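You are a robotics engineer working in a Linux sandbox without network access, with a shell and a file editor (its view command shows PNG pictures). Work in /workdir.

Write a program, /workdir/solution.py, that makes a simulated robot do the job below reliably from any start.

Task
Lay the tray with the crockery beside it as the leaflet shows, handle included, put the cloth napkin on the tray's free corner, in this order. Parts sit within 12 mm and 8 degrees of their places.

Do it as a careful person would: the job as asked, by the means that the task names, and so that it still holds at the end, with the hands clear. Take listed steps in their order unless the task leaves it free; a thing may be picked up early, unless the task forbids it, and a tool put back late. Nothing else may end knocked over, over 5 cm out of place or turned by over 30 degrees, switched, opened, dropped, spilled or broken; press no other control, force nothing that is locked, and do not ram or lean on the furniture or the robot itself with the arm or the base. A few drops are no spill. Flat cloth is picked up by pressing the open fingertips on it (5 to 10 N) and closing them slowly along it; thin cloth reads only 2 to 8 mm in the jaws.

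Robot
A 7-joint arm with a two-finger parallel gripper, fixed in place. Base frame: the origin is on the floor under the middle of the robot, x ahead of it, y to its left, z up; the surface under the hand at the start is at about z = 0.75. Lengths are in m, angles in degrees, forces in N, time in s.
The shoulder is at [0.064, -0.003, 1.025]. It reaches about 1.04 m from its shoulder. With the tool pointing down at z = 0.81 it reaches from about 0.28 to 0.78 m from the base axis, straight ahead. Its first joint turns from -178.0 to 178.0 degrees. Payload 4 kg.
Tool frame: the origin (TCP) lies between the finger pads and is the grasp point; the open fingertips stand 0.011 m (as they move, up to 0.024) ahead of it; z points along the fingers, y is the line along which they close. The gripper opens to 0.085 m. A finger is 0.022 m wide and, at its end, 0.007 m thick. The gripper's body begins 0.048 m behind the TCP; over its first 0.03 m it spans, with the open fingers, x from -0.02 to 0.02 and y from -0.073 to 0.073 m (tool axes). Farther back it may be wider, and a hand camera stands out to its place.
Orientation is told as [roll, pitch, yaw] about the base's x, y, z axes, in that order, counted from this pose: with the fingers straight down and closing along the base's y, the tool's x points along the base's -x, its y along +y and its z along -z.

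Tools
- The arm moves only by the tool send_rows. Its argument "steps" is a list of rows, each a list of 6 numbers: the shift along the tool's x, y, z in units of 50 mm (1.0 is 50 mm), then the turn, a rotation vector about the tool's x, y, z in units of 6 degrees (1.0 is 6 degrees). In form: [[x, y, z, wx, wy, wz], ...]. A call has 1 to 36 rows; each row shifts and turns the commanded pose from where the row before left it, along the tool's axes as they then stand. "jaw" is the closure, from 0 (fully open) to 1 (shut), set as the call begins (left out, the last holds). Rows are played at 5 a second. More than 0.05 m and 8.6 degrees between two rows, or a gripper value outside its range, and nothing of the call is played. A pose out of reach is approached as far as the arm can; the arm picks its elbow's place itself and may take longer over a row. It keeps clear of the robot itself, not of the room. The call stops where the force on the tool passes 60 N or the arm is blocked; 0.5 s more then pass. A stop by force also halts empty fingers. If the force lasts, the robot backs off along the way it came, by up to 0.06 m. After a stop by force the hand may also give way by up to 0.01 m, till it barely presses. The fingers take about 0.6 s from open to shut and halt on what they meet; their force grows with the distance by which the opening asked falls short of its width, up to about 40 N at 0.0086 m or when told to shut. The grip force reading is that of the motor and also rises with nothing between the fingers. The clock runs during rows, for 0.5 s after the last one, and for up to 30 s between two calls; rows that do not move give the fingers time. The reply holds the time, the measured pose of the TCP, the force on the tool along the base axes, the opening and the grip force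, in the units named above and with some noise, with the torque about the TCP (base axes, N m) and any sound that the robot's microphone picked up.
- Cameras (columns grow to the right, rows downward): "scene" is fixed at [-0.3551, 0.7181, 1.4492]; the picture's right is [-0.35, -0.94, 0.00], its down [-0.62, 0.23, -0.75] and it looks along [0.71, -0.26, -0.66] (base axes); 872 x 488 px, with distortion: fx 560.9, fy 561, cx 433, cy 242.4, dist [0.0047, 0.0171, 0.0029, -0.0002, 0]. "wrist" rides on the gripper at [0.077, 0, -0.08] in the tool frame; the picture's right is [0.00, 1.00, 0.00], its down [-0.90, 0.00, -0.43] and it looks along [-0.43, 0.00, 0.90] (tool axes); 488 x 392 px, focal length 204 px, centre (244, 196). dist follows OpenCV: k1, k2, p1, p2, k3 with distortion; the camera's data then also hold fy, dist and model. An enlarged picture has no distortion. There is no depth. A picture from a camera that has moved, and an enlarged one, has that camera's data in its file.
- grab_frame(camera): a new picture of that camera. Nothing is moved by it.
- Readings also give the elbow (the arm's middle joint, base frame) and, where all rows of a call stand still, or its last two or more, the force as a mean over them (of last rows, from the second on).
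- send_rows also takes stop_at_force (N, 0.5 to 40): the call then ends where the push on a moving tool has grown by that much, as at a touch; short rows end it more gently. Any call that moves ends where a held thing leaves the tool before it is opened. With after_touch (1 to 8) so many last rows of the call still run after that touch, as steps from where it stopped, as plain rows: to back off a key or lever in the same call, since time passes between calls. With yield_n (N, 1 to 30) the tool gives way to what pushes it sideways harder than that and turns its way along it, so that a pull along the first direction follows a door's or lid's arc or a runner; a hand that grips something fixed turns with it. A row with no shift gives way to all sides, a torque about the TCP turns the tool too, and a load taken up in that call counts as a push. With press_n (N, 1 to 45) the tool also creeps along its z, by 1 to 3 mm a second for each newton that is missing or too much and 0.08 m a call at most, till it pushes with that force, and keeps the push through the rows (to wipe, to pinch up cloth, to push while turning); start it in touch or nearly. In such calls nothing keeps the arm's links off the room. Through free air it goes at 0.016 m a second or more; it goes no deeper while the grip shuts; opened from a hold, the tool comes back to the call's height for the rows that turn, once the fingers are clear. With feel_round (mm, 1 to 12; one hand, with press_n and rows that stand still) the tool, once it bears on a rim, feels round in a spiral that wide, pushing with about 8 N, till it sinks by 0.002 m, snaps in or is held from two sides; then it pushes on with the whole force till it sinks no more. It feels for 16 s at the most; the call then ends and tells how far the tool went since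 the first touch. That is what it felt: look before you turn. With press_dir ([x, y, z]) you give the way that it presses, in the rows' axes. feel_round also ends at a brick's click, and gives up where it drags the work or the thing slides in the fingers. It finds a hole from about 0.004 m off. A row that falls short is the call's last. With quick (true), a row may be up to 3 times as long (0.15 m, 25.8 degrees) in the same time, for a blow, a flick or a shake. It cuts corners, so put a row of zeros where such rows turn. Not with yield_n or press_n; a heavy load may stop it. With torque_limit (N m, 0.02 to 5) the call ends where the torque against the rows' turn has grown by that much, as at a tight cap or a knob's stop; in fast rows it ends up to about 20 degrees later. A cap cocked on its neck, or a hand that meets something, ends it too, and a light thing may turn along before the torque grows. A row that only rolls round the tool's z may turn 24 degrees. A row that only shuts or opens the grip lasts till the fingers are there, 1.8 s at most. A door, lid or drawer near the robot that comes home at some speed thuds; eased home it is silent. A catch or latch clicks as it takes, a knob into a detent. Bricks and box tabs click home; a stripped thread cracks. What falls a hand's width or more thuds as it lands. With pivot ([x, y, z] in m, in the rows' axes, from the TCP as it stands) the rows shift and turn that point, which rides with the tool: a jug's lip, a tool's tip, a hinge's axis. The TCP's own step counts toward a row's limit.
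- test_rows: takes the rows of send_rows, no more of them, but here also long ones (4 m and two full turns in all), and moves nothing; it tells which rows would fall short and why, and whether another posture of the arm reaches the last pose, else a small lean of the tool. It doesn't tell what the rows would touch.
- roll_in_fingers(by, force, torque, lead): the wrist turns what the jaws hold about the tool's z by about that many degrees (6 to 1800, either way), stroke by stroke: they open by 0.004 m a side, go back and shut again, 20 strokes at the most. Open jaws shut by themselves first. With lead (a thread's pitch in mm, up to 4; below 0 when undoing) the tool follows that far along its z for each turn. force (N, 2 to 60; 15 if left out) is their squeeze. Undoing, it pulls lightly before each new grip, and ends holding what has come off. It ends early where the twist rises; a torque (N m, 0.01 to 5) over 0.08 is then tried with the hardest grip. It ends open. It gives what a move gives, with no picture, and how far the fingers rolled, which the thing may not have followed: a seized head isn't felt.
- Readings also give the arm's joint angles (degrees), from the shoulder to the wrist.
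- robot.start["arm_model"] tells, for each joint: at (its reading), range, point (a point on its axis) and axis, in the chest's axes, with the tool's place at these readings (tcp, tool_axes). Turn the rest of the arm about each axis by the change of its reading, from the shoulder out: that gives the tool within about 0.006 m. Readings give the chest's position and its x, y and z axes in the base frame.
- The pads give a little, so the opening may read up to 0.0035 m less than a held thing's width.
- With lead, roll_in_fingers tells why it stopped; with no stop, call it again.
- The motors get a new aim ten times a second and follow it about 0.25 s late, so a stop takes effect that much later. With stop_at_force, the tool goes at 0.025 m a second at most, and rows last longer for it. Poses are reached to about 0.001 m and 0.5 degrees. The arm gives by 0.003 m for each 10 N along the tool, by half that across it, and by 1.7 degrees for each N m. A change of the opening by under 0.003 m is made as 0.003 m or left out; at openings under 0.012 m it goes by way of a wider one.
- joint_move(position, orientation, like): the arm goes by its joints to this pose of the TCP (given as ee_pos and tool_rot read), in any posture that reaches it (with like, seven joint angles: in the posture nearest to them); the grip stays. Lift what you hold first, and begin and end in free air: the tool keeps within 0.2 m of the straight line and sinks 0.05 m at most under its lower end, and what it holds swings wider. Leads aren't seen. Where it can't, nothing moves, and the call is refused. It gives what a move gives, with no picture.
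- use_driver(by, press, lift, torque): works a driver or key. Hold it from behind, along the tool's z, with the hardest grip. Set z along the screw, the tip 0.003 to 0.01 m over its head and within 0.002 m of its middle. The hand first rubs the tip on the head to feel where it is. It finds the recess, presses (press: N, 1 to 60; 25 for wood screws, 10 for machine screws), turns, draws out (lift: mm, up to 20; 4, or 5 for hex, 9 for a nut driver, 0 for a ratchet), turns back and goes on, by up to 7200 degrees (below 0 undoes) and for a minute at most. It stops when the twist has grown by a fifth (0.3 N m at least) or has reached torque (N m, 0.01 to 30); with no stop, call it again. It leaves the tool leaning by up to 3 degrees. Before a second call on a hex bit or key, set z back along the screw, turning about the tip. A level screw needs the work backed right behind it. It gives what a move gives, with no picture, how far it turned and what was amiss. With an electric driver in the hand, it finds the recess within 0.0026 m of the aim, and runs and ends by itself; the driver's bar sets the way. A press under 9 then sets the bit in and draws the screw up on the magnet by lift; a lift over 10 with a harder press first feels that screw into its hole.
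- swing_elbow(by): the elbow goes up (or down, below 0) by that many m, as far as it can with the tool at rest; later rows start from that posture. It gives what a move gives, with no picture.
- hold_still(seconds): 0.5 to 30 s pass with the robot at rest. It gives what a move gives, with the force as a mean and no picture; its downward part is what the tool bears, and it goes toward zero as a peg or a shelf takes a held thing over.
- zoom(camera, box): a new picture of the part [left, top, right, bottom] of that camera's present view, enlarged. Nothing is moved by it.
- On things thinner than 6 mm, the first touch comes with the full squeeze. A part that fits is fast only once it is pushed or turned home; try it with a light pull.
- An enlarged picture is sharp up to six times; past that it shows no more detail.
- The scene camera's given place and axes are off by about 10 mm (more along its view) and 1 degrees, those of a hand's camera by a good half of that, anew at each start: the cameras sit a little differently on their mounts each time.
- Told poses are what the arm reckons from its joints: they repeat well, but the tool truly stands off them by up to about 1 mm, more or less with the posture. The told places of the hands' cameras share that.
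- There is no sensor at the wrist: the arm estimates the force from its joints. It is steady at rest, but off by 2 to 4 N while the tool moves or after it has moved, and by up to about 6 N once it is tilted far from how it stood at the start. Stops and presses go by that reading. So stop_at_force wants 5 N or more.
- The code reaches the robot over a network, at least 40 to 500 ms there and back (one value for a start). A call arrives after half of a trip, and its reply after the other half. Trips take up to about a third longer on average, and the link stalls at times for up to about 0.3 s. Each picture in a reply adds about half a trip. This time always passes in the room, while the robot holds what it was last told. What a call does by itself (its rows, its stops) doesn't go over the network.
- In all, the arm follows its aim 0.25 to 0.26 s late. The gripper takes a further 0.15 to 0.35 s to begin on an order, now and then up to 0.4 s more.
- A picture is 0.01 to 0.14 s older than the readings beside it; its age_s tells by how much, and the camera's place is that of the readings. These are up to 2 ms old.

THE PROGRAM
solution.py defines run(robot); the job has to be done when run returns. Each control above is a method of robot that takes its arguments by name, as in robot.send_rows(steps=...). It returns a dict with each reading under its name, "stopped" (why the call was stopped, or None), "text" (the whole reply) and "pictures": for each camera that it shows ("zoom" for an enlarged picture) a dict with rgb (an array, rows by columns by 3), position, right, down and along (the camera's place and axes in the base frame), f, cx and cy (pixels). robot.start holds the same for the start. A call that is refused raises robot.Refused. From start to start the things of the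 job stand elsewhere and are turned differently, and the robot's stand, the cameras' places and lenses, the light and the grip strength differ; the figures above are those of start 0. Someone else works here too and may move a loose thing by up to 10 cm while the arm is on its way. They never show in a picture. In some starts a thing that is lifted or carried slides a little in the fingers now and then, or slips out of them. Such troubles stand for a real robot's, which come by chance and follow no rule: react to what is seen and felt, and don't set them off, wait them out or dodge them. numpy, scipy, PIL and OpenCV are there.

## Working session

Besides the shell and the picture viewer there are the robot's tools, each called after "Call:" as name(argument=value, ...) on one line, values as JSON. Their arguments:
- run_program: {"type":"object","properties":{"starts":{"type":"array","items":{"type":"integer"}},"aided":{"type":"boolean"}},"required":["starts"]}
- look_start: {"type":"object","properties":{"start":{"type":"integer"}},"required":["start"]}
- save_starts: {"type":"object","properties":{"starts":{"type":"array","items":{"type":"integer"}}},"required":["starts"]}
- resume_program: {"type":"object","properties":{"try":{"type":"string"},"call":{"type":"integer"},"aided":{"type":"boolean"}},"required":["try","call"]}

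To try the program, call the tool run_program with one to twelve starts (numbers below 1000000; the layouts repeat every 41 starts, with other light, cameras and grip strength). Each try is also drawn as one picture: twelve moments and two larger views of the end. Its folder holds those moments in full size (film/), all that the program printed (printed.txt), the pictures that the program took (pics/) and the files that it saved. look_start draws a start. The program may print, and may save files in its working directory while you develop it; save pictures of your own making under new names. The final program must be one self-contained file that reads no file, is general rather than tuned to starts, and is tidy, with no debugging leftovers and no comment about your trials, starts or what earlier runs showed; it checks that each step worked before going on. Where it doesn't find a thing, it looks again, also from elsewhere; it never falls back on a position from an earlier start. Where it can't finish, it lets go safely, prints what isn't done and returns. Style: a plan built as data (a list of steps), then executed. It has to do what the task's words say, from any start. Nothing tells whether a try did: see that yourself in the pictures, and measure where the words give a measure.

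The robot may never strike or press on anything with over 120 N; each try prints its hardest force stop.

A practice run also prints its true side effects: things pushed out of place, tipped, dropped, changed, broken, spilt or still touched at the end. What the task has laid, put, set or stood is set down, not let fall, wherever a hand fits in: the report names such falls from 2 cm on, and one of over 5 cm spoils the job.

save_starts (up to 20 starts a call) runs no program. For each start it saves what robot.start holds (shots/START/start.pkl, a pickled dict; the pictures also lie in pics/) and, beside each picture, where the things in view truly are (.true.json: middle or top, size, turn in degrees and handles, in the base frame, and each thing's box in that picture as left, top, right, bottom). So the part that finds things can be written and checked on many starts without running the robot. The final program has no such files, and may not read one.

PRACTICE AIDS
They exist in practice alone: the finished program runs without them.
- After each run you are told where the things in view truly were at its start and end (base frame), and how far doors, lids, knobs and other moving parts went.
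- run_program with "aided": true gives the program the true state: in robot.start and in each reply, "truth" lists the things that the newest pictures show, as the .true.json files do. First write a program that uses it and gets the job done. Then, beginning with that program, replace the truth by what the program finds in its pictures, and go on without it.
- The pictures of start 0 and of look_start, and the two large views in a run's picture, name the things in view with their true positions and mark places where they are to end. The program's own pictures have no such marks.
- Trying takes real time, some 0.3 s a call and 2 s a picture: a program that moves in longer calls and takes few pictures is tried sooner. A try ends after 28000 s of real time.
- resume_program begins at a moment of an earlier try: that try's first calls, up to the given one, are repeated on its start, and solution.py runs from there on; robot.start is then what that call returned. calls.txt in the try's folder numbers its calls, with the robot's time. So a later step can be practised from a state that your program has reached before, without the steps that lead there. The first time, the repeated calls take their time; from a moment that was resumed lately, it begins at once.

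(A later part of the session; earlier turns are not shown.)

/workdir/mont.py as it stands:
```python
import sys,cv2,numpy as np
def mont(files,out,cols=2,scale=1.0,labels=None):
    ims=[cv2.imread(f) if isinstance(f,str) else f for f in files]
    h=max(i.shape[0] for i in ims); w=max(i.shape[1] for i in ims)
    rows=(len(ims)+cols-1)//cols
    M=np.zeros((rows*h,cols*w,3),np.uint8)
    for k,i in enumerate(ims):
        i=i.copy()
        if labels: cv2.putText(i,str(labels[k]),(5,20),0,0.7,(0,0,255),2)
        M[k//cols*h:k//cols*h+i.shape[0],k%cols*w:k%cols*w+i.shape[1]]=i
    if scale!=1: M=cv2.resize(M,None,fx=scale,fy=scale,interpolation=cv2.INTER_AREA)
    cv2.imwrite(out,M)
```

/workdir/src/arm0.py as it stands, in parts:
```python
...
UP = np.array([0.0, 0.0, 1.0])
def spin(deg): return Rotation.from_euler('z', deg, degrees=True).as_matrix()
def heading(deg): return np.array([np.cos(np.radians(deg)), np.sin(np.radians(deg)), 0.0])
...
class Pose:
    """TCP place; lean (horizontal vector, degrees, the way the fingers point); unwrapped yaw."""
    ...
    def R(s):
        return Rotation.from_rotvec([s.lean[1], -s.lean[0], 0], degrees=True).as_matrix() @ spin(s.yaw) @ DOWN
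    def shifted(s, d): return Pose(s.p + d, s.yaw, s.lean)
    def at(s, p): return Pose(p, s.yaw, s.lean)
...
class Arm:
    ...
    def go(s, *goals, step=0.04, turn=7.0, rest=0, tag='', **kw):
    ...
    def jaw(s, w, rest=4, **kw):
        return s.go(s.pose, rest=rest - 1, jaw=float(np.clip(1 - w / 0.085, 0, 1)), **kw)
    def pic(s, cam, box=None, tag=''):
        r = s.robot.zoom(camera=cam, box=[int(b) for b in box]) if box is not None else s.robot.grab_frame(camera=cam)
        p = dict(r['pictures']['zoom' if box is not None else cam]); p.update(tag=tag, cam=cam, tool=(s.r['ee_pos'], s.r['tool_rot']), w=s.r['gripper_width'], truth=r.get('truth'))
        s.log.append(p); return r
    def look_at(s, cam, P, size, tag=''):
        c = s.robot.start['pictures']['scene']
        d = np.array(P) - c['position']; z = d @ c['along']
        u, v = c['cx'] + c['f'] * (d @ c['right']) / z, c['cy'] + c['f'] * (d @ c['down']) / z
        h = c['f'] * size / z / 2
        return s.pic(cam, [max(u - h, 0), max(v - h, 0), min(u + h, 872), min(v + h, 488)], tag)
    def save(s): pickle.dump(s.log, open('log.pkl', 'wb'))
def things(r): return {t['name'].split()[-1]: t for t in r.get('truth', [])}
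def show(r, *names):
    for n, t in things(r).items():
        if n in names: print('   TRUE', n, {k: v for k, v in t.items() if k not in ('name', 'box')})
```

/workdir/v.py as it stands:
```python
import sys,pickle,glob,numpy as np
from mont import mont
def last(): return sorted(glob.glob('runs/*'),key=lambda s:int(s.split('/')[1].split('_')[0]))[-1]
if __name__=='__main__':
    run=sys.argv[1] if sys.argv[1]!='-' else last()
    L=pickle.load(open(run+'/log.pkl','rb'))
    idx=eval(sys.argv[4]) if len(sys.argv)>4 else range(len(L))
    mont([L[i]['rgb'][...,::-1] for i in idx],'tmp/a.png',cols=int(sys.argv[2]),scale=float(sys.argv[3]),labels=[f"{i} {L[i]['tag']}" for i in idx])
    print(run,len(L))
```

```bash
cd /workdir; python3 v.py - 3 0.7 "[0,2,3,5,7,8,10,12,13]"; cat $(ls -d runs/* | tail -1)/printed.txt | cut -c1-260 | sed 's/ q \[.*\] \(.*\)\[\]/ \1/' | head -20
```

```text
runs/006_start0 15
pre t=3.5 p [0.5274 0.2402 0.8012] err [ 0.3 -0.5  0.3] yaw 10.1/10.0 lean [-9.2 51.5] F [-0.5, 0.1, 0.0] T [-0.13, -0.16, 0.12] w 0.0204 g 0.0   real 2.0
in t=5.8 p [0.5226 0.2675 0.7788] err [ 0.3 -0.3 -0.6] yaw 10.1/10.0 lean [-9.2 51.4] F [-0.6, 0.0, 1.0] T [-0.22, -0.31, 0.11] w 0.0204 g 0.1   real 1.2
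   TRUE saucer {'centre': [0.508, 0.349, 0.761], 'size': [0.155, 0.155, 0.023], 'yaw': 141.0, 'tilt': 0, 'foot_top_z': [0.75, 0.773]}
shut t=8.1 p [0.523  0.2676 0.7811] err [ 0.7 -0.2  1.7] yaw 10.2/10.0 lean [-9.3 52.3] F [-2.8, -0.3, 2.9] T [0.33, -0.37, -0.13] w 0.0072 g 39.3   real 1.6
   TRUE saucer {'centre': [0.508, 0.349, 0.762], 'size': [0.155, 0.155, 0.023], 'yaw': 141.0, 'tilt': 1, 'foot_top_z': [0.748, 0.776]}
lift t=10.6 p [0.5225 0.2677 0.8194] err [ 0.2 -0.1  0. ] yaw 10.0/10.0 lean [-9.3 51.2] F [-1.1, 0.3, -2.9] T [-0.27, -0.18, -0.12] w 0.0044 g 37.1   real 2.3
   TRUE saucer {'centre': [0.509, 0.344, 0.782], 'size': [0.155, 0.155, 0.023], 'yaw': 142.0, 'tilt': 17, 'foot_top_z': [0.74, 0.825]}
   TRUE saucer {'centre': [0.509, 0.344, 0.782], 'size': [0.155, 0.155, 0.023], 'yaw': 142.0, 'tilt': 17, 'foot_top_z': [0.739, 0.825]}
down t=18.0 p [0.5229 0.2672 0.8056] err [ 0.6 -0.6 26.2] yaw 10.1/10.0 lean [-9.2 51.9] F [-0.5, 0.4, 1.2] T [-0.14, -0.21, 0.01] w 0.0044 g 37.2 q [-33.0, 85.6, -76.0, 92.5, 36.1, 43.5, 159.2] stopped in row 6: the force on the tool changed by as much as was
open t=19.7 p [0.5221 0.2677 0.8044] err [-0.8  0.5 -1.2] yaw 10.0/10.1 lean [-9.  51.2] F [-0.6, -0.3, -1.6] T [-0.04, -0.25, 0.04] w 0.02 g 0.1   real 1.2
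out t=21.0 p [0.5271 0.241  0.8003] err [ 0.   0.3 -0.6] yaw 9.9/10.0 lean [-8.9 50.8] F [-1.1, 0.6, 0.5] T [-0.3, -0.28, 0.02] w 0.02 g 0.1   real 0.9
up t=21.9 p [0.5267 0.2415 0.8506] err [-0.4  0.8 -0.3] yaw 9.9/10.0 lean [-8.9 50.6] F [-0.4, 0.0, -0.5] T [-0.02, -0.29, 0.01] w 0.02 g 0.3   real 0.5
   TRUE saucer {'centre': [0.509, 0.34, 0.761], 'size': [0.155, 0.155, 0.023], 'yaw': 140.0, 'tilt': 0, 'foot_top_z': [0.75, 0.773]}
pre t=24.0 p [0.527  0.2356 0.8058] err [-0.5  0.3 -0.5] yaw 9.7/10.0 lean [-7.  40.7] F [-1.2, 0.2, 0.1] T [-0.1, -0.31, 0.06] w 0.02 g 0.1   real 1.1
in t=26.3 p [0.5235 0.2585 0.7796] err [ 0.1  0.1 -0.7] yaw 9.7/10.0 lean [-7.  40.7] F [-1.3, 0.5, 0.4] T [-0.23, -0.32, 0.1] w 0.02 g 0.1   real 1.2
   TRUE saucer {'centre': [0.509, 0.34, 0.761], 'size': [0.155, 0.155, 0.023], 'yaw': 140.0, 'tilt': 0, 'foot_top_z': [0.75, 0.773]}
shut t=28.7 p [0.523  0.2594 0.782 ] err [-0.4  1.   1.7] yaw 9.9/10.0 lean [-7.  41.5] F [-1.7, 1.5, 2.8] T [0.28, -0.3, 0.1] w 0.0096 g 40.0   real 1.7
   TRUE saucer {'centre': [0.51, 0.34, 0.762], 'size': [0.155, 0.155, 0.023], 'yaw': 140.0, 'tilt': 0, 'foot_top_z': [0.75, 0.773]}
lift t=31.1 p [0.523  0.2595 0.8208] err [-0.4  1.1  0.5] yaw 9.7/10.0 lean [-7.1 41.3] F [-0.2, 1.8, 2.6] T [0.15, -0.08, 0.14] w 0.0048 g 37.5   real 2.1
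   TRUE saucer {'centre': [0.511, 0.333, 0.773], 'size': [0.155, 0.155, 0.023], 'yaw': 142.0, 'tilt': 22, 'foot_top_z': [0.721, 0.826]}
```

View /workdir/tmp/a.png

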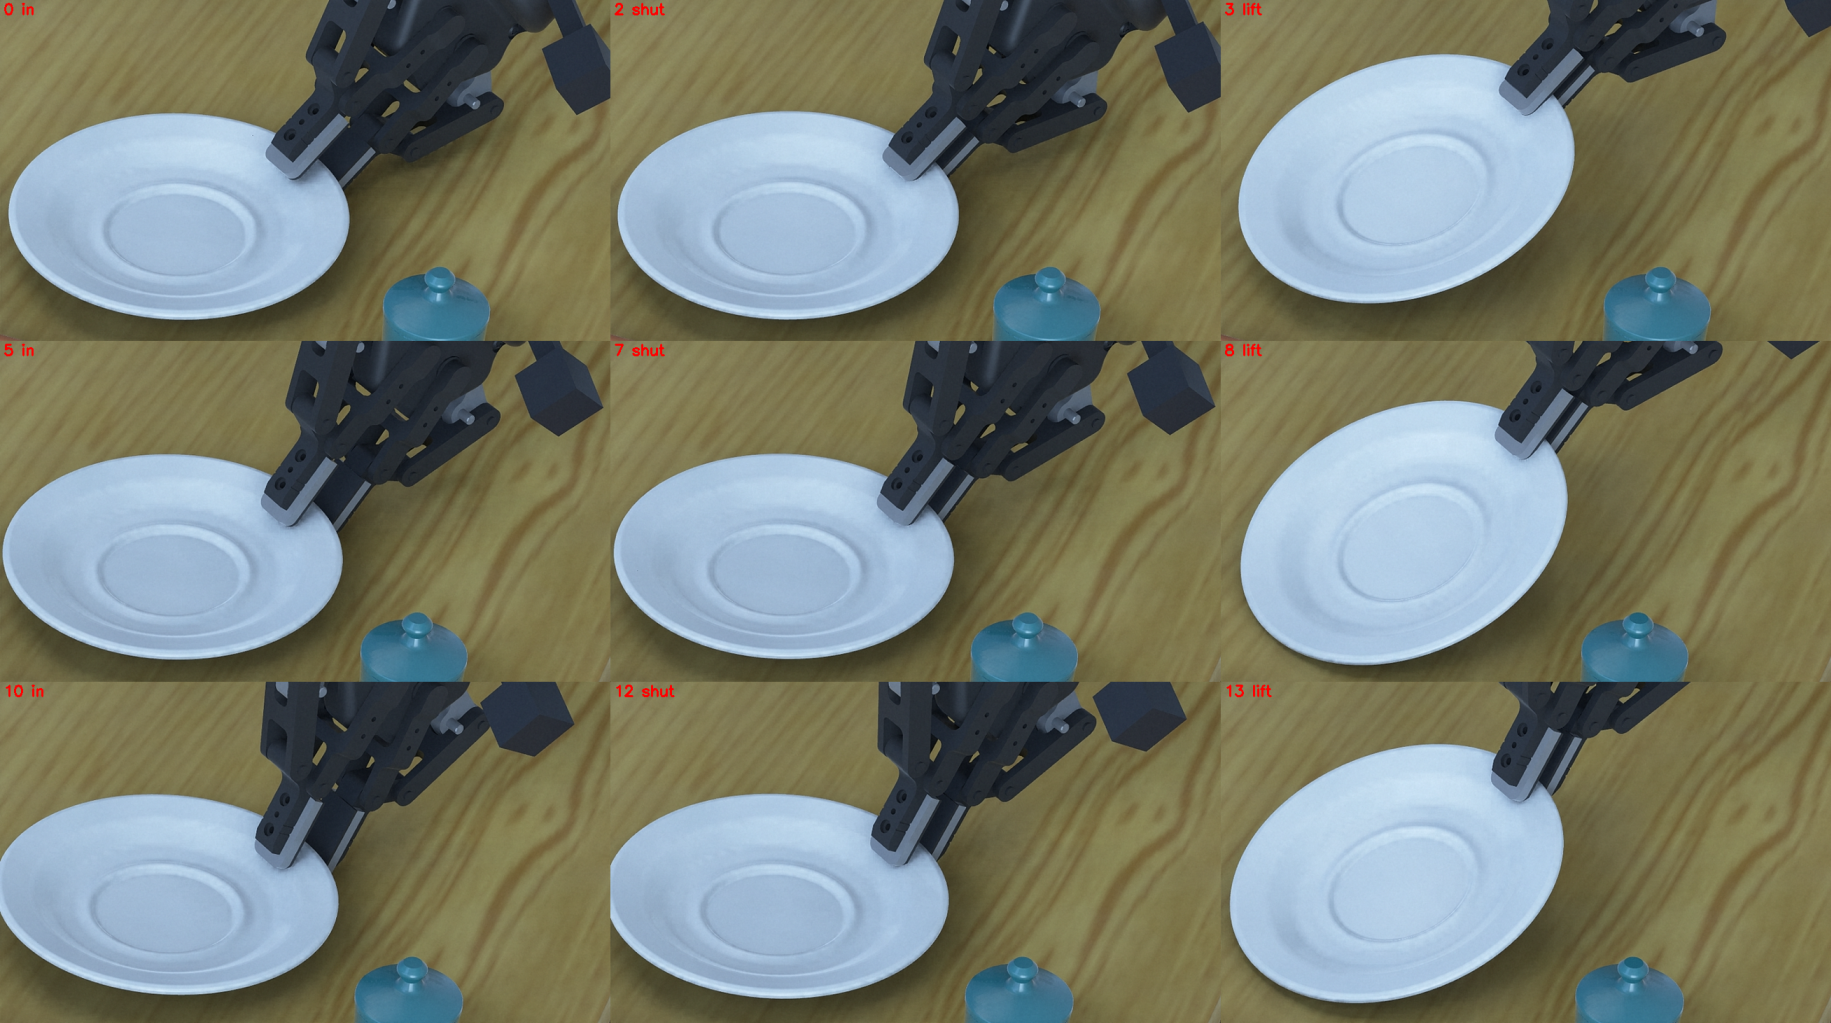

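```bash
cd /workdir; cat > src/e1.py <<'E'
def run(robot):
    A = Arm(robot); T = things(robot.start)
    tr = np.array(T['tray']['centre']); tr[2] = 0.754; ty = T['tray']['yaw']
    place = lambda x, y: tr + spin(ty) @ [x, y, 0]
    def seen(P, tag, *n, size=0.2):
        show(A.look_at('scene', P, size, tag), *n)
    # saucer
    s = np.array(T['saucer']['centre']); s[2] = 0.75
    def sg(s, az, lean=55, w=0.02, D=0.017):
        d = heading(az); g = Pose(s, az - 90, d * lean); z = g.R[:, 2]
        tip = s - d * 0.0765 + UP * 0.0205 + z * D
        tip[2] += max(0, s[2] + 0.0015 - (tip[2] - (w / 2 + 0.007) * np.sin(np.radians(lean))))
        return g.at(tip - z * 0.0235)
    g = sg(s, 100); z = g.R[:, 2]; pre = g.shifted(-z * 0.03)
    A.go(pre.shifted(UP * 0.1), pre, jaw=1 - 0.02 / 0.085, tag='pre')
    A.go(g, step=0.005, stop_at_force=8, tag='in')
    A.jaw(0, tag='shut')
    A.go(g.shifted(UP * 0.06), step=0.01, tag='lift'); seen(g.p, 'lift', 'saucer')
    h = sg(place(-0.0575, 0), 70)
    A.go(h.shifted(UP * 0.06), step=0.02, turn=4, tag='carry'); seen(h.p, 'carried', 'saucer', 'pot'); A.pic('wrist')
    A.go(h.shifted(UP * 0.002), step=0.005, stop_at_force=20, tag='down'); seen(h.p, 'down', 'saucer')
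    A.jaw(0.02, tag='open'); z = h.R[:, 2]
    A.go(h.shifted(-z * 0.03), step=0.008); A.go(h.shifted(-z * 0.03 + UP * 0.12)); seen(h.p, 'left', 'saucer', 'tray'); print(place(-0.0575, 0))
    # cup
    cy = T['cup']['yaw']; c = np.array(T['cup']['centre']) - heading(cy) * 0.0145; c[2] = 0.75
    def cg(c, az, inward=8, side=0):
        d = heading(az); g = Pose(c, az - 90, d * inward + heading(az + 90) * side); z = g.R[:, 2]
        return g.at(c - d * 0.0485 + UP * 0.069 + z * (0.02 - 0.0235))
    az = 70; g = cg(c, az); z = g.R[:, 2]
    A.go(g.shifted(-z * 0.1), jaw=1 - 0.03 / 0.085, tag='pre'); A.pic('wrist')
    A.go(g.shifted(-z * 0.03)); A.go(g, step=0.006, stop_at_force=8, tag='in'); seen(g.p, 'in', 'cup')
    A.jaw(0, tag='shut'); seen(g.p, 'shut', 'cup')
    A.go(g.shifted(UP * 0.045), step=0.01, tag='lift'); seen(g.p, 'lift', 'cup'); A.pic('wrist')
    h = cg(place(-0.0575, 0) + UP * 0.004, az + ty - 20 - cy)
    A.go(h.shifted(UP * 0.037), step=0.02, tag='carry'); seen(h.p, 'carried', 'cup')
    A.go(h.shifted(-UP * 0.005), step=0.003, stop_at_force=10, tag='down'); seen(h.p, 'down', 'cup')
    A.jaw(0.025, tag='open'); z = h.R[:, 2]
    A.go(A.pose.shifted(-z * 0.03), step=0.008); A.go(A.pose.shifted(UP * 0.08)); seen(h.p, 'left', 'saucer', 'cup')
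    # creamer and pot
    for n, P, via in (('creamer', place(0.056, 0.069), [place(-0.06, -0.15), place(0.07, -0.1)]), ('pot', place(0.110, 0.069), [])):
        c = np.array(T[n]['centre']); c[2] = 0.75
        dy = ty - T[n]['yaw'] if n == 'creamer' else 0
        def pg(c, az): 
            g = Pose(c, az - 90, heading(az) * 12); return g.at(c + UP * 0.022 - g.R[:, 2] * 0.012)
        g = pg(c, ty + 90 - dy); z = g.R[:, 2]
        A.go(A.pose.at([*A.pose.p[:2], 0.93]), g.shifted(-z * 0.14), jaw=1 - 0.07 / 0.085, tag='pre'); A.pic('wrist')
        A.go(g.shifted(-z * 0.06)); A.go(g, step=0.008, stop_at_force=8, tag='in')
        A.jaw(0, tag='shut'); seen(g.p, 'shut', n, size=0.14)
        A.go(g.shifted(UP * 0.03), step=0.01, tag='lift'); seen(g.p, 'lift', n, size=0.14); A.pic('wrist')
        h = pg(P, ty + 90)
        A.go(*[pg(v, ty + 90).shifted(UP * 0.026) for v in via], h.shifted(UP * 0.026), step=0.025, tag='carry')
        A.go(h.shifted(-UP * 0.005), step=0.003, stop_at_force=8, tag='down'); seen(h.p, 'down', n, size=0.14)
        A.jaw(0.065, tag='open'); z = h.R[:, 2]
        A.go(A.pose.shifted(-z * 0.07), step=0.012); A.go(A.pose.shifted(UP * 0.06)); seen(h.p, 'left', n); print(P)
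    A.go(Pose(place(0.053, -0.173) + UP * 0.1, ty), jaw=0.3, tag='nap'); A.pic('wrist')
    A.save()
E
cat src/arm0.py src/e1.py > solution.py
cat > p.sh <<'E'
#!/bin/bash
d=${1:-$(ls -d runs/* | sort -t/ -k2 -n | tail -1)}
sed -e 's/ q \[[^]]*\]//' -e 's/ \[\] real.*//' -e "s/'size': \[[^]]*\], //" -e 's/; the commanded pose.*//' -e 's/ lean \[[^]]*\]//' $d/printed.txt | cut -c1-${W:-230}
E
chmod +x p.sh
```

```text
(no output)
```

Call:
run_program(starts=[0], aided=true)

```text
start 0: the program ran to its end; ended at 88 s after 66 calls; force stops 0; side effects: none; picture: runs/007_start0/film.png
truly, at the start (base frame, m): saucer middle [0.508, 0.349, 0.761], turned 141.0 degrees; coffee cup middle [0.166, 0.761, 0.784], turned -50.0 degrees; steel creamer middle [0.07, 0.696, 0.777], turned -31.0 degrees; small sugar pot middle [0.385, 0.28, 0.778], turned -24.0 degrees; cloth napkin middle [0.296, 0.428, 0.752], its own corners [[0.218, 0.436, 0.751], [0.224, 0.422, 0.753], [0.226, 0.428, 0.753], [0.224, 0.431, 0.755]], 28% lying open; tray's free corner top [0.414, 0.508, 0.754], turned -44.0 degrees; wooden tray middle [0.379, 0.589, 0.757], turned -44.0 degrees
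truly, at the end (base frame, m): saucer middle [0.338, 0.629, 0.765], turned 111.0 degrees; coffee cup middle [0.344, 0.618, 0.796], turned -63.0 degrees; steel creamer middle [0.471, 0.601, 0.781], turned -44.0 degrees; small sugar pot middle [0.507, 0.562, 0.782], turned -24.0 degrees; cloth napkin middle [0.296, 0.428, 0.752], its own corners [[0.218, 0.436, 0.751], [0.224, 0.422, 0.753], [0.226, 0.428, 0.753], [0.224, 0.431, 0.755]], 28% lying open; tray's free corner top [0.414, 0.508, 0.754], turned -44.0 degrees; wooden tray middle [0.379, 0.589, 0.757], turned -44.0 degrees; leaflet middle [0.52, 0.783, 0.883], turned -48.0 degrees
0.5  0.8] yaw -44.1/-44.0 lean [8.3 8.5] F [-1.1, 1.5, 0.8] T [-0.16, -0.34, 0.04] w 0.0704 g 0.0 q [45.8, 33.8, 8.2, 122.4, -25.8, 13.5, 121.0]  [] real 1.5
shut t=73.6 p [0.382  0.2785 0.7846] err [-1.3  0.3  0.9] yaw -44.1/-44.0 lean [8.2 8.5] F [-1.2, 1.9, 0.2] T [-0.28, -0.26, -0.1] w 0.048 g 40.3 q [45.8, 33.8, 8.2, 122.3, -25.7, 13.6, 120.9]  [] real 1.3
   TRUE pot {'centre': [0.384, 0.279, 0.778], 'size': [0.046, 0.046, 0.056], 'yaw': -25.0, 'tilt': 0, 'foot_top_z': [0.75, 0.806]}
lift t=75.0 p [0.382  0.2785 0.8147] err [-1.3  0.3  1. ] yaw -44.1/-44.0 lean [8.3 8.5] F [-0.8, 0.8, -1.0] T [-0.14, -0.33, -0.09] w 0.048 g 39.3 q [48.7, 29.6, 12.1, 121.3, -23.0, 19.2, 118.1]  [] real 1.1
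   TRUE pot {'centre': [0.384, 0.279, 0.808], 'size': [0.046, 0.046, 0.056], 'yaw': -24.0, 'tilt': 0, 'foot_top_z': [0.78, 0.837]}
carry t=78.5 p [0.5049 0.5604 0.8132] err [ 0.6 -0.  -0.5] yaw -44.2/-44.0 lean [8.7 8.7] F [-1.0, 1.1, 0.2] T [-0.3, -0.26, -0.06] w 0.048 g 39.5 q [60.8, 60.0, 22.3, 54.8, -21.5, 56.2, 94.8]  [] real 2.9
down t=81.5 p [0.5049 0.5605 0.7886] err [0.6 0.1 5.9] yaw -44.2/-44.0 lean [8.7 8.5] F [-0.1, 0.9, 1.2] T [-0.28, -0.1, -0.05] w 0.048 g 39.8 q [60.6, 61.8, 21.3, 55.6, -21.4, 53.6, 94.9] stopped in row 11: the force on the tool changed by as much as was asked; the commanded pose now lies on the row's line, as far along as the tool got [] real 2.9
   TRUE pot {'centre': [0.507, 0.561, 0.782], 'size': [0.046, 0.046, 0.056], 'yaw': -25.0, 'tilt': 1, 'foot_top_z': [0.754, 0.811]}
open t=83.3 p [0.5049 0.5606 0.7887] err [0.  0.1 0.1] yaw -44.2/-44.2 lean [8.7 8.5] F [0.0, 0.9, 1.7] T [-0.26, -0.12, -0.07] w 0.0656 g 0.1 q [60.6, 61.8, 21.4, 55.6, -21.4, 53.6, 94.9]  [] real 1.4
 t=85.1 p [0.4943 0.5493 0.8571] err [-0.5 -0.7  0. ] yaw -44.1/-44.2 lean [8.7 8.6] F [-1.7, 1.1, -0.4] T [-0.13, -0.43, -0.08] w 0.0656 g 0.1 q [61.1, 54.9, 21.4, 57.2, -19.0, 58.6, 94.0]  [] real 0.9
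 t=86.1 p [0.4951 0.5491 0.9162] err [ 0.3 -0.9 -0.9] yaw -44.2/-44.2 lean [8.7 8.5] F [-1.2, 1.1, -0.3] T [-0.18, -0.28, -0.09] w 0.0656 g 0.1 q [61.1, 52.1, 23.0, 51.8, -18.7, 66.8, 93.1]  [] real 0.5
   TRUE pot {'centre': [0.507, 0.562, 0.782], 'size': [0.046, 0.046, 0.056], 'yaw': -24.0, 'tilt': 0, 'foot_top_z': [0.754, 0.81]}
[0.50605881 0.56222203 0.754     ]
nap t=88.3 p [0.2965 0.4274 0.855 ] err [-0.4 -0.3  1. ] yaw -44.2/-44.0 lean [-0.3 -0. ] F [0.2, 0.6, 0.3] T [0.0, -0.24, 0.0] w 0.0596 g 0.1 q [74.8, 37.0, 22.1, 94.3, -16.9, 52.2, 89.6]  [] real 1.1
```

```bash
cd /workdir; python3 v.py - 4 0.55 "[1,3,4,5,6,8,9,11,12,13,14,16,17,18,19,20,22,23,24,25]"; ./p.sh | grep -v '^ t=' | sed 's/ T \[[^]]*\]//; s/ p \[[^]]*\]//'
```

```text
runs/007_start0 26
pre t=3.3 err [ 0.4 -0.   0.1] yaw 10.1/10.0 F [-0.2, 0.5, 1.2] w 0.0204 g 0.1 
in t=5.0 err [-0.4  0.4 -0.4] yaw 10.2/10.0 F [-1.1, -0.1, 0.9] w 0.0204 g 0.0 
shut t=6.8 err [0.5 0.1 1.8] yaw 10.2/10.0 F [-1.2, 0.3, 3.3] w 0.0068 g 39.5 
lift t=8.7 err [ 0.2 -0.1  0.2] yaw 10.0/10.0 F [0.0, 0.5, -2.5] w 0.0044 g 36.7 
   TRUE saucer {'centre': [0.508, 0.346, 0.806], 'yaw': 141.0, 'tilt': 14, 'foot_top_z': [0.769, 0.843]}
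carry t=13.0 err [ 0.6 -1.  -0.5] yaw -20.2/-20.0 F [-0.7, 0.6, -2.3] w 0.0044 g 36.6 
   TRUE saucer {'centre': [0.336, 0.626, 0.81], 'yaw': 111.0, 'tilt': 14, 'foot_top_z': [0.772, 0.848]}
   TRUE pot {'centre': [0.385, 0.28, 0.778], 'yaw': -24.0, 'tilt': 0, 'foot_top_z': [0.75, 0.806]}
down t=16.1 err [0.6 0.4 5.3] yaw -19.7/-20.0 F [-1.7, 0.5, 6.9] w 0.0056 g 38.8 
   TRUE saucer {'centre': [0.338, 0.63, 0.768], 'yaw': 111.0, 'tilt': 5, 'foot_top_z': [0.747, 0.789]}
open t=18.3 err [0.5 0.6 5.3] yaw -19.5/-20.0 F [-1.5, 2.2, 0.1] w 0.02 g 0.7 
   TRUE saucer {'centre': [0.338, 0.629, 0.765], 'yaw': 111.0, 'tilt': 0, 'foot_top_z': [0.754, 0.777]}
   TRUE tray {'centre': [0.379, 0.589, 0.757], 'yaw': -44.0, 'tilt': 0, 'foot_top_z': [0.75, 0.765]}
[0.33763796 0.62894286 0.754     ]
pre t=24.2 err [-0.3 -0.4 -1.2] yaw -19.9/-20.0 F [-0.2, 0.3, 0.3] w 0.03 g 0.1 
in t=26.9 err [-0.5 -0.1 -1. ] yaw -19.9/-20.0 F [-0.7, 1.5, 0.5] w 0.03 g 0.1 
   TRUE cup {'centre': [0.166, 0.761, 0.784], 'yaw': -50.0, 'tilt': 0, 'foot_top_z': [0.75, 0.819]}
shut t=28.8 err [-0.  -0.3 -0.7] yaw -19.9/-20.0 F [-0.2, 0.7, 0.4] w 0.0064 g 39.9 
   TRUE cup {'centre': [0.166, 0.762, 0.784], 'yaw': -49.0, 'tilt': 0, 'foot_top_z': [0.75, 0.819]}
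lift t=30.4 err [ 0.1 -0.6 -0.9] yaw -19.9/-20.0 F [0.8, 1.5, -2.7] w 0.0064 g 39.6 
   TRUE cup {'centre': [0.166, 0.761, 0.829], 'yaw': -49.0, 'tilt': 0, 'foot_top_z': [0.795, 0.864]}
carry t=33.5 err [ 0.7 -0.1 -1. ] yaw -33.7/-34.0 F [-0.6, 1.4, -3.6] w 0.0064 g 39.7 
   TRUE cup {'centre': [0.344, 0.617, 0.829], 'yaw': -63.0, 'tilt': 0, 'foot_top_z': [0.795, 0.864]}
down t=37.2 err [-0.3 -0.3  7.7] yaw -33.7/-34.0 F [0.3, 0.4, -0.4] w 0.0064 g 39.6 stopped in row 15: the force on the tool changed by as much as was asked
   TRUE cup {'centre': [0.343, 0.617, 0.796], 'yaw': -63.0, 'tilt': 1, 'foot_top_z': [0.761, 0.831]}
open t=39.0 err [0.6 0.1 0.1] yaw -34.2/-33.7 F [-0.6, 1.4, 0.5] w 0.0248 g 0.0 
   TRUE saucer {'centre': [0.338, 0.629, 0.765], 'yaw': 111.0, 'tilt': 0, 'foot_top_z': [0.754, 0.777]}
   TRUE cup {'centre': [0.344, 0.617, 0.796], 'yaw': -63.0, 'tilt': 0, 'foot_top_z': [0.761, 0.83]}
pre t=43.6 err [ 1.   2.2 -1.4] yaw -31.4/-31.0 F [-1.2, 1.9, 0.9] w 0.0704 g 0.0 
in t=47.8 err [ 0.7  1.8 -1. ] yaw -31.3/-31.0 F [-1.5, 1.0, 1.4] w 0.0704 g 0.1 
shut t=49.5 err [0.4 2.3 0.1] yaw -31.3/-31.0 F [-1.1, 0.2, 2.1] w 0.0412 g 39.3 
   TRUE creamer {'centre': [0.071, 0.697, 0.78], 'yaw': -31.0, 'tilt': 9, 'foot_top_z': [0.749, 0.81]}
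lift t=51.0 err [ 0.7  1.7 -0.1] yaw -31.3/-31.0 F [-0.1, 0.3, -1.3] w 0.0412 g 39.1 
   TRUE creamer {'centre': [0.071, 0.697, 0.809], 'yaw': -31.0, 'tilt': 9, 'foot_top_z': [0.779, 0.84]}
carry t=56.4 err [ 1.3 -1.  -0.1] yaw -44.1/-44.0 F [-1.1, 0.0, -0.6] w 0.0412 g 39.4 
down t=59.2 err [1.4 0.1 5.3] yaw -44.1/-44.0 F [-1.4, 0.7, 5.5] w 0.0412 g 39.2 
   TRUE creamer {'centre': [0.468, 0.599, 0.784], 'yaw': -44.0, 'tilt': 9, 'foot_top_z': [0.753, 0.814]}
open t=62.0 err [ 1.4 -0.   5.4] yaw -44.1/-44.0 F [-0.7, 1.7, 0.0] w 0.0656 g 0.1 
   TRUE creamer {'centre': [0.471, 0.601, 0.781], 'yaw': -44.0, 'tilt': 0, 'foot_top_z': [0.754, 0.808]}
[0.46721446 0.59973358 0.754     ]
pre t=67.5 err [-1.3  0.3  1.3] yaw -44.1/-44.0 F [-0.9, 2.1, -0.4] w 0.0704 g 0.1 
in t=71.8 err [-1.1  0.5  0.8] yaw -44.1/-44.0 F [-1.1, 1.5, 0.8] w 0.0704 g 0.0 
shut t=73.6 err [-1.3  0.3  0.9] yaw -44.1/-44.0 F [-1.2, 1.9, 0.2] w 0.048 g 40.3 
   TRUE pot {'centre': [0.384, 0.279, 0.778], 'yaw': -25.0, 'tilt': 0, 'foot_top_z': [0.75, 0.806]}
lift t=75.0 err [-1.3  0.3  1. ] yaw -44.1/-44.0 F [-0.8, 0.8, -1.0] w 0.048 g 39.3 
   TRUE pot {'centre': [0.384, 0.279, 0.808], 'yaw': -24.0, 'tilt': 0, 'foot_top_z': [0.78, 0.837]}
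carry t=78.5 err [ 0.6 -0.  -0.5] yaw -44.2/-44.0 F [-1.0, 1.1, 0.2] w 0.048 g 39.5 
down t=81.5 err [0.6 0.1 5.9] yaw -44.2/-44.0 F [-0.1, 0.9, 1.2] w 0.048 g 39.8 stopped in row 11: the force on the tool changed by as much as was asked
   TRUE pot {'centre': [0.507, 0.561, 0.782], 'yaw': -25.0, 'tilt': 1, 'foot_top_z': [0.754, 0.811]}
open t=83.3 err [0.  0.1 0.1] yaw -44.2/-44.2 F [0.0, 0.9, 1.7] w 0.0656 g 0.1 
   TRUE pot {'centre': [0.507, 0.562, 0.782], 'yaw': -24.0, 'tilt': 0, 'foot_top_z': [0.754, 0.81]}
[0.50605881 0.56222203 0.754     ]
nap t=88.3 err [-0.4 -0.3  1. ] yaw -44.2/-44.0 F [0.2, 0.6, 0.3] w 0.0596 g 0.1 
```

View /workdir/tmp/a.png

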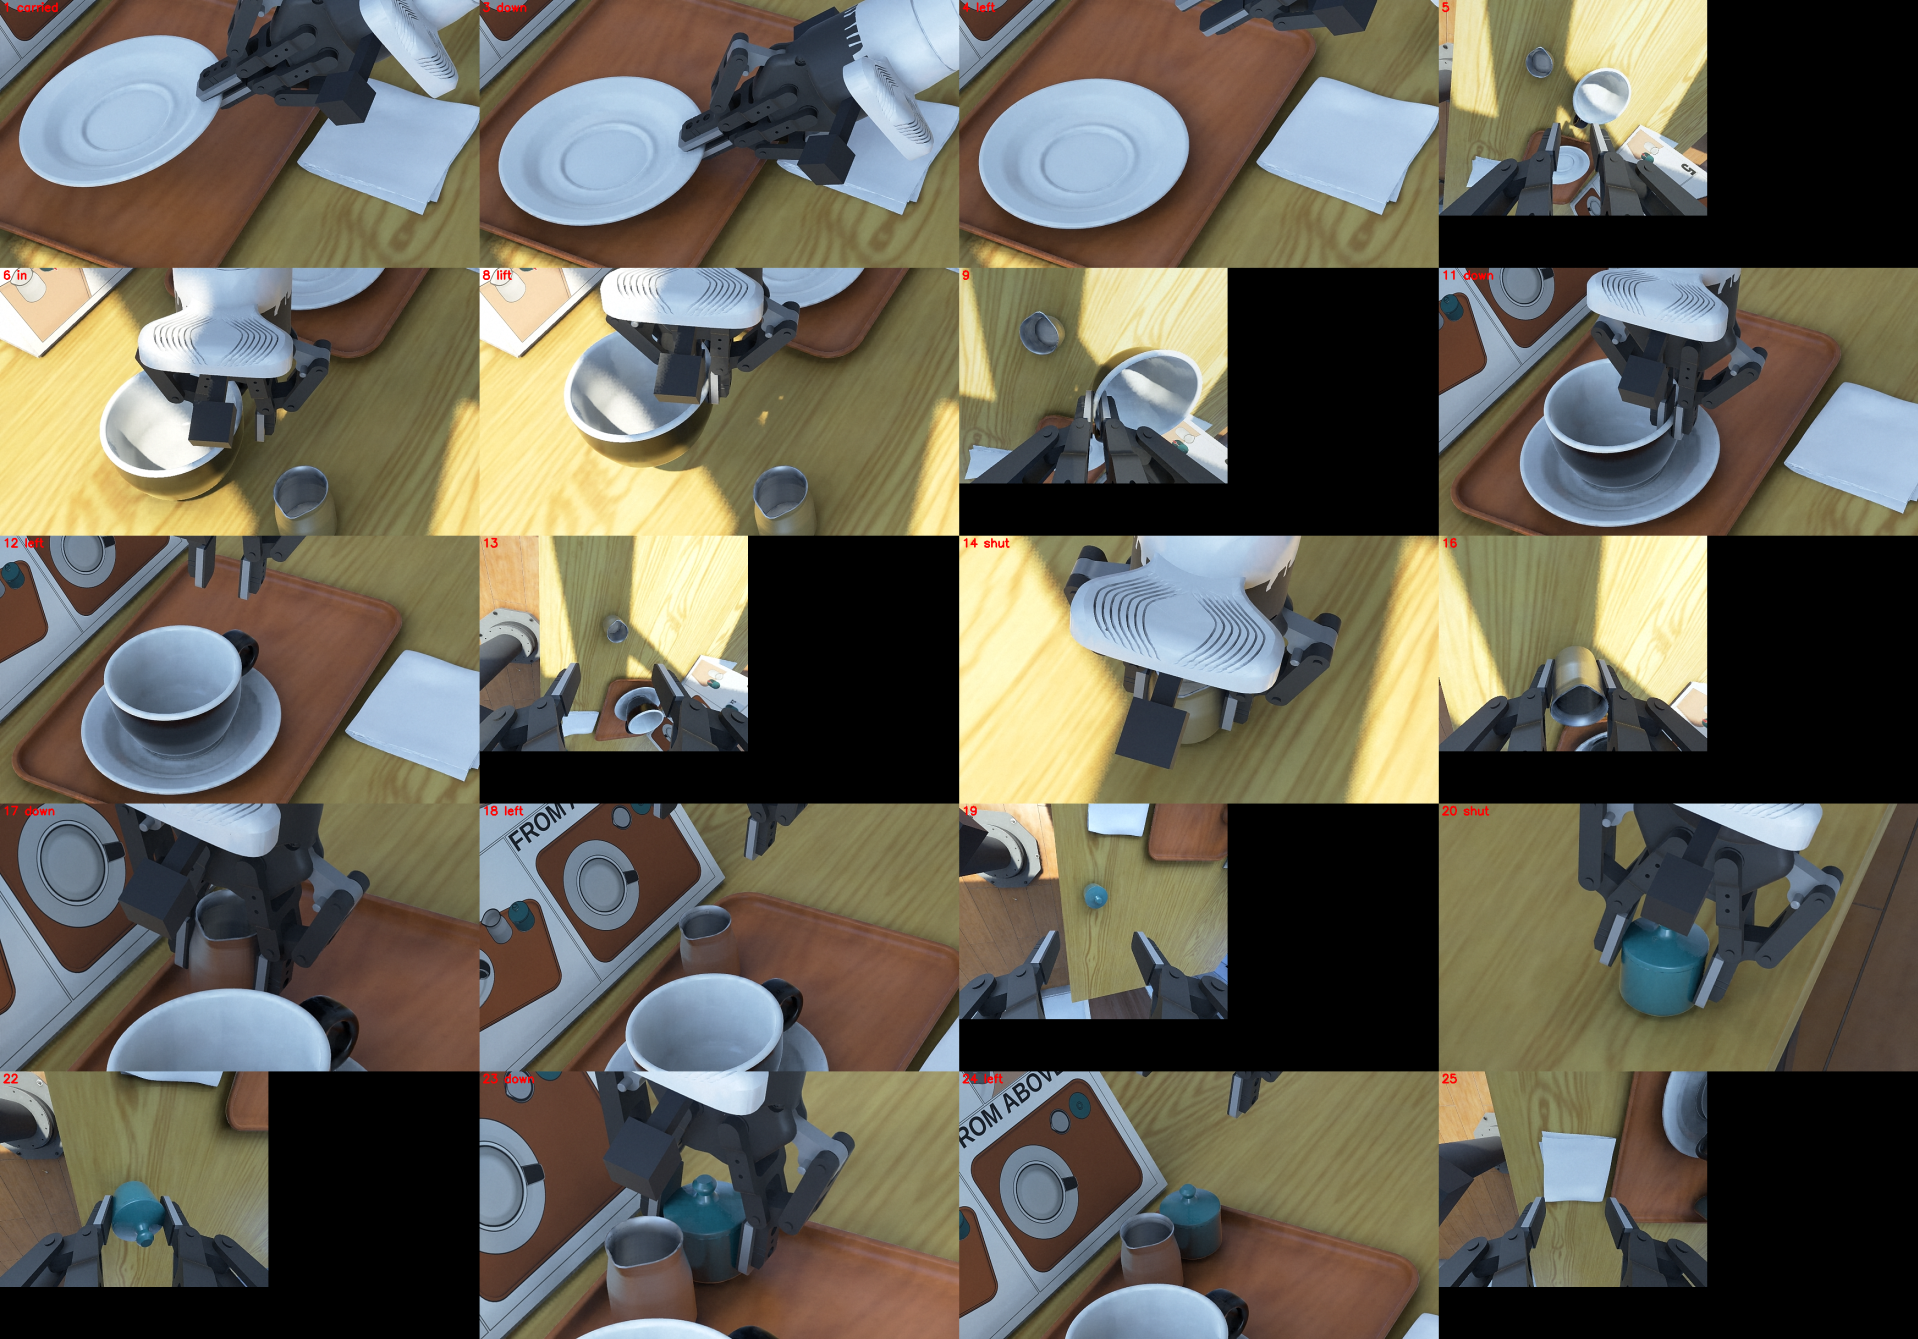

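```bash
cd /workdir; tail -3 runs/007_start0/calls.txt | cut -c1-200; cat > src/e1.py <<'E'
OFF=(0,0); W0=0.05; ROT=0; PRESS=7; STEPS=(0.04,0.03,0.02,0.01,0.0); LIFT=0.05
def run(robot):
    A = Arm(robot); T = things(A.pic('scene')); A.log.pop()
    ty = -44; tr = np.array([0.379, 0.589, 0.754])
    place = lambda x, y: tr + spin(ty) @ [x, y, 0]
    n = np.array(T['napkin']['centre']); n[2] = 0.75
    def seen(P, tag, size=0.2): show(A.look_at('scene', P, size, tag), 'napkin')
    off = spin(ty) @ [*OFF, 0]
    g = Pose(n + off + UP * 0.036, ty + ROT)
    A.go(g.shifted(UP * 0.03), g, jaw=1 - W0 / 0.085, tag='pre')
    A.go(g.shifted(-UP * 0.02), step=0.002, stop_at_force=5, tag='touch')
    A.go(A.pose, rest=5, press_n=PRESS, tag='press'); seen(n, 'press')
    for w in STEPS: A.jaw(w, rest=3, press_n=PRESS, tag='close')
    seen(n, 'shut')
    g = A.pose
    A.go(g.shifted(UP * LIFT), step=0.006, tag='lift'); seen(n + UP * 0.02, 'lift'); A.pic('wrist')
    P = place(0.082, -0.034); h = g.shifted(P - n)
    A.go(h.shifted(UP * LIFT), step=0.012, tag='carry'); seen(P + UP * 0.02, 'carry')
    A.go(h.shifted(UP * 0.002), step=0.005, stop_at_force=6, tag='down'); seen(P, 'down')
    for w in (0.015, 0.03, W0): A.jaw(w, rest=2, tag='open')
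    seen(P, 'open')
    A.go(A.pose.shifted(UP * 0.12), step=0.012); seen(P, 'left'); A.pic('wrist'); print(P)
    A.save()
E
cat src/arm0.py src/e1.py > solution.py
```

```text
64 86.1 s zoom
65 88.3 s send_rows
66 88.4 s grab_frame
```

Call:
resume_program(try="runs/007_start0", call=65, aided=true)

```text
start 0: the program crashed; ended at 94 s after 4 calls; force stops 0; side effects: napkin is still touched; picture: runs/008_start0/film.png
truly, at the start (base frame, m): saucer middle [0.508, 0.349, 0.761], turned 141.0 degrees; coffee cup middle [0.166, 0.761, 0.784], turned -50.0 degrees; steel creamer middle [0.07, 0.696, 0.777], turned -31.0 degrees; small sugar pot middle [0.385, 0.28, 0.778], turned -24.0 degrees; cloth napkin middle [0.296, 0.428, 0.752], its own corners [[0.218, 0.436, 0.751], [0.224, 0.422, 0.753], [0.226, 0.428, 0.753], [0.224, 0.431, 0.755]], 28% lying open; tray's free corner top [0.414, 0.508, 0.754], turned -44.0 degrees; wooden tray middle [0.379, 0.589, 0.757], turned -44.0 degrees
truly, at the end (base frame, m): saucer middle [0.338, 0.629, 0.765], turned 111.0 degrees; coffee cup middle [0.344, 0.618, 0.796], turned -63.0 degrees; steel creamer middle [0.471, 0.601, 0.781], turned -44.0 degrees; small sugar pot middle [0.507, 0.562, 0.782], turned -24.0 degrees; cloth napkin middle [0.296, 0.428, 0.752], its own corners [[0.218, 0.436, 0.751], [0.224, 0.422, 0.753], [0.226, 0.428, 0.753], [0.224, 0.431, 0.755]], 27% lying open; tray's free corner top [0.414, 0.508, 0.754], turned -44.0 degrees; wooden tray middle [0.379, 0.589, 0.757], turned -44.0 degrees; leaflet middle [0.52, 0.783, 0.883], turned -48.0 degrees
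pre t=90.0 p [0.2957 0.4277 0.786 ] err [-0.3 -0.3  0. ] yaw -43.8/-44.0 lean [-0.1  0.1] F [-0.6, 1.0, 0.5] T [-0.24, -0.16, -0.04] w 0.0496 g 0.0 q [73.5, 43.4, 19.8, 97.7, -20.4, 42.4, 92.8]  [] real 0.8
touch t=92.6 p [0.2964 0.4285 0.7732] err [0.4 0.5 7.2] yaw -43.8/-44.0 lean [-0.1  0.1] F [-0.1, -0.9, 1.3] T [0.05, -0.14, 0.02] w 0.05 g 1.1 q [72.9, 44.8, 18.9, 97.7, -20.7, 40.9, 92.9] stopped in row 10: the force on the tool changed by as much as was asked; the commanded pose now lies on the row's line, as far along as the tool got [] real 7.5
press t=94.3 p [0.2964 0.4283 0.7729] err [ 0.  -0.2 -0.3] yaw -43.8/-43.8 lean [-0.1  0.2] F [-0.7, -1.0, 6.3] T [0.02, -0.21, 0.06] w 0.05 g 0.5 q [72.8, 44.8, 18.8, 97.9, -20.7, 40.7, 93.0]  [] real 10.3
Traceback (most recent call last):
  File "solution.py", line 81, in run
    A.go(A.pose, rest=5, press_n=PRESS, tag='press'); seen(n, 'press')
                                                      ~~~~^^^^^^^^^^^^
  File "solution.py", line 76, in seen
    def seen(P, tag, size=0.2): show(A.look_at('scene', P, size, tag), 'napkin')
                                     ~~~~~~~~~^^^^^^^^^^^^^^^^^^^^^^^
  File "solution.py", line 60, in look_at
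    c = s.robot.start['pictures']['scene']
        ~~~~~~~~~~~~~~~~~~~~~~~~~^^^^^^^^^
KeyError: 'scene'
```

```bash
cd /workdir; python3 v.py - 4 0.55; W=330 ./p.sh | sed 's/ T \[[^]]*\]//; s/ err \[[^]]*\]//'
```

```text
pre t=90.0 p [0.2957 0.4277 0.786 ] yaw -43.8/-44.0 F [-0.6, 1.0, 0.5] w 0.0496 g 0.0 
touch t=92.6 p [0.2964 0.4285 0.7732] yaw -43.8/-44.0 F [-0.1, -0.9, 1.3] w 0.05 g 1.1 stopped in row 10: the force on the tool changed by as much as was asked
press t=94.3 p [0.2964 0.4283 0.7729] yaw -43.8/-43.8 F [-0.7, -1.0, 6.3] w 0.05 g 0.5 
Traceback (most recent call last):
  File "solution.py", line 81, in run
    A.go(A.pose, rest=5, press_n=PRESS, tag='press'); seen(n, 'press')
                                                      ~~~~^^^^^^^^^^^^
  File "solution.py", line 76, in seen
    def seen(P, tag, size=0.2): show(A.look_at('scene', P, size, tag), 'napkin')
                                     ~~~~~~~~~^^^^^^^^^^^^^^^^^^^^^^^
  File "solution.py", line 60, in look_at
    c = s.robot.start['pictures']['scene']
        ~~~~~~~~~~~~~~~~~~~~~~~~~^^^^^^^^^
KeyError: 'scene'Traceback (most recent call last):
  File "/workdir/v.py", line 6, in <module>
    L=pickle.load(open(run+'/log.pkl','rb'))
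                  ~~~~^^^^^^^^^^^^^^^^^^^^^
FileNotFoundError: [Errno 2] No such file or directory: 'runs/008_start0/log.pkl'
```

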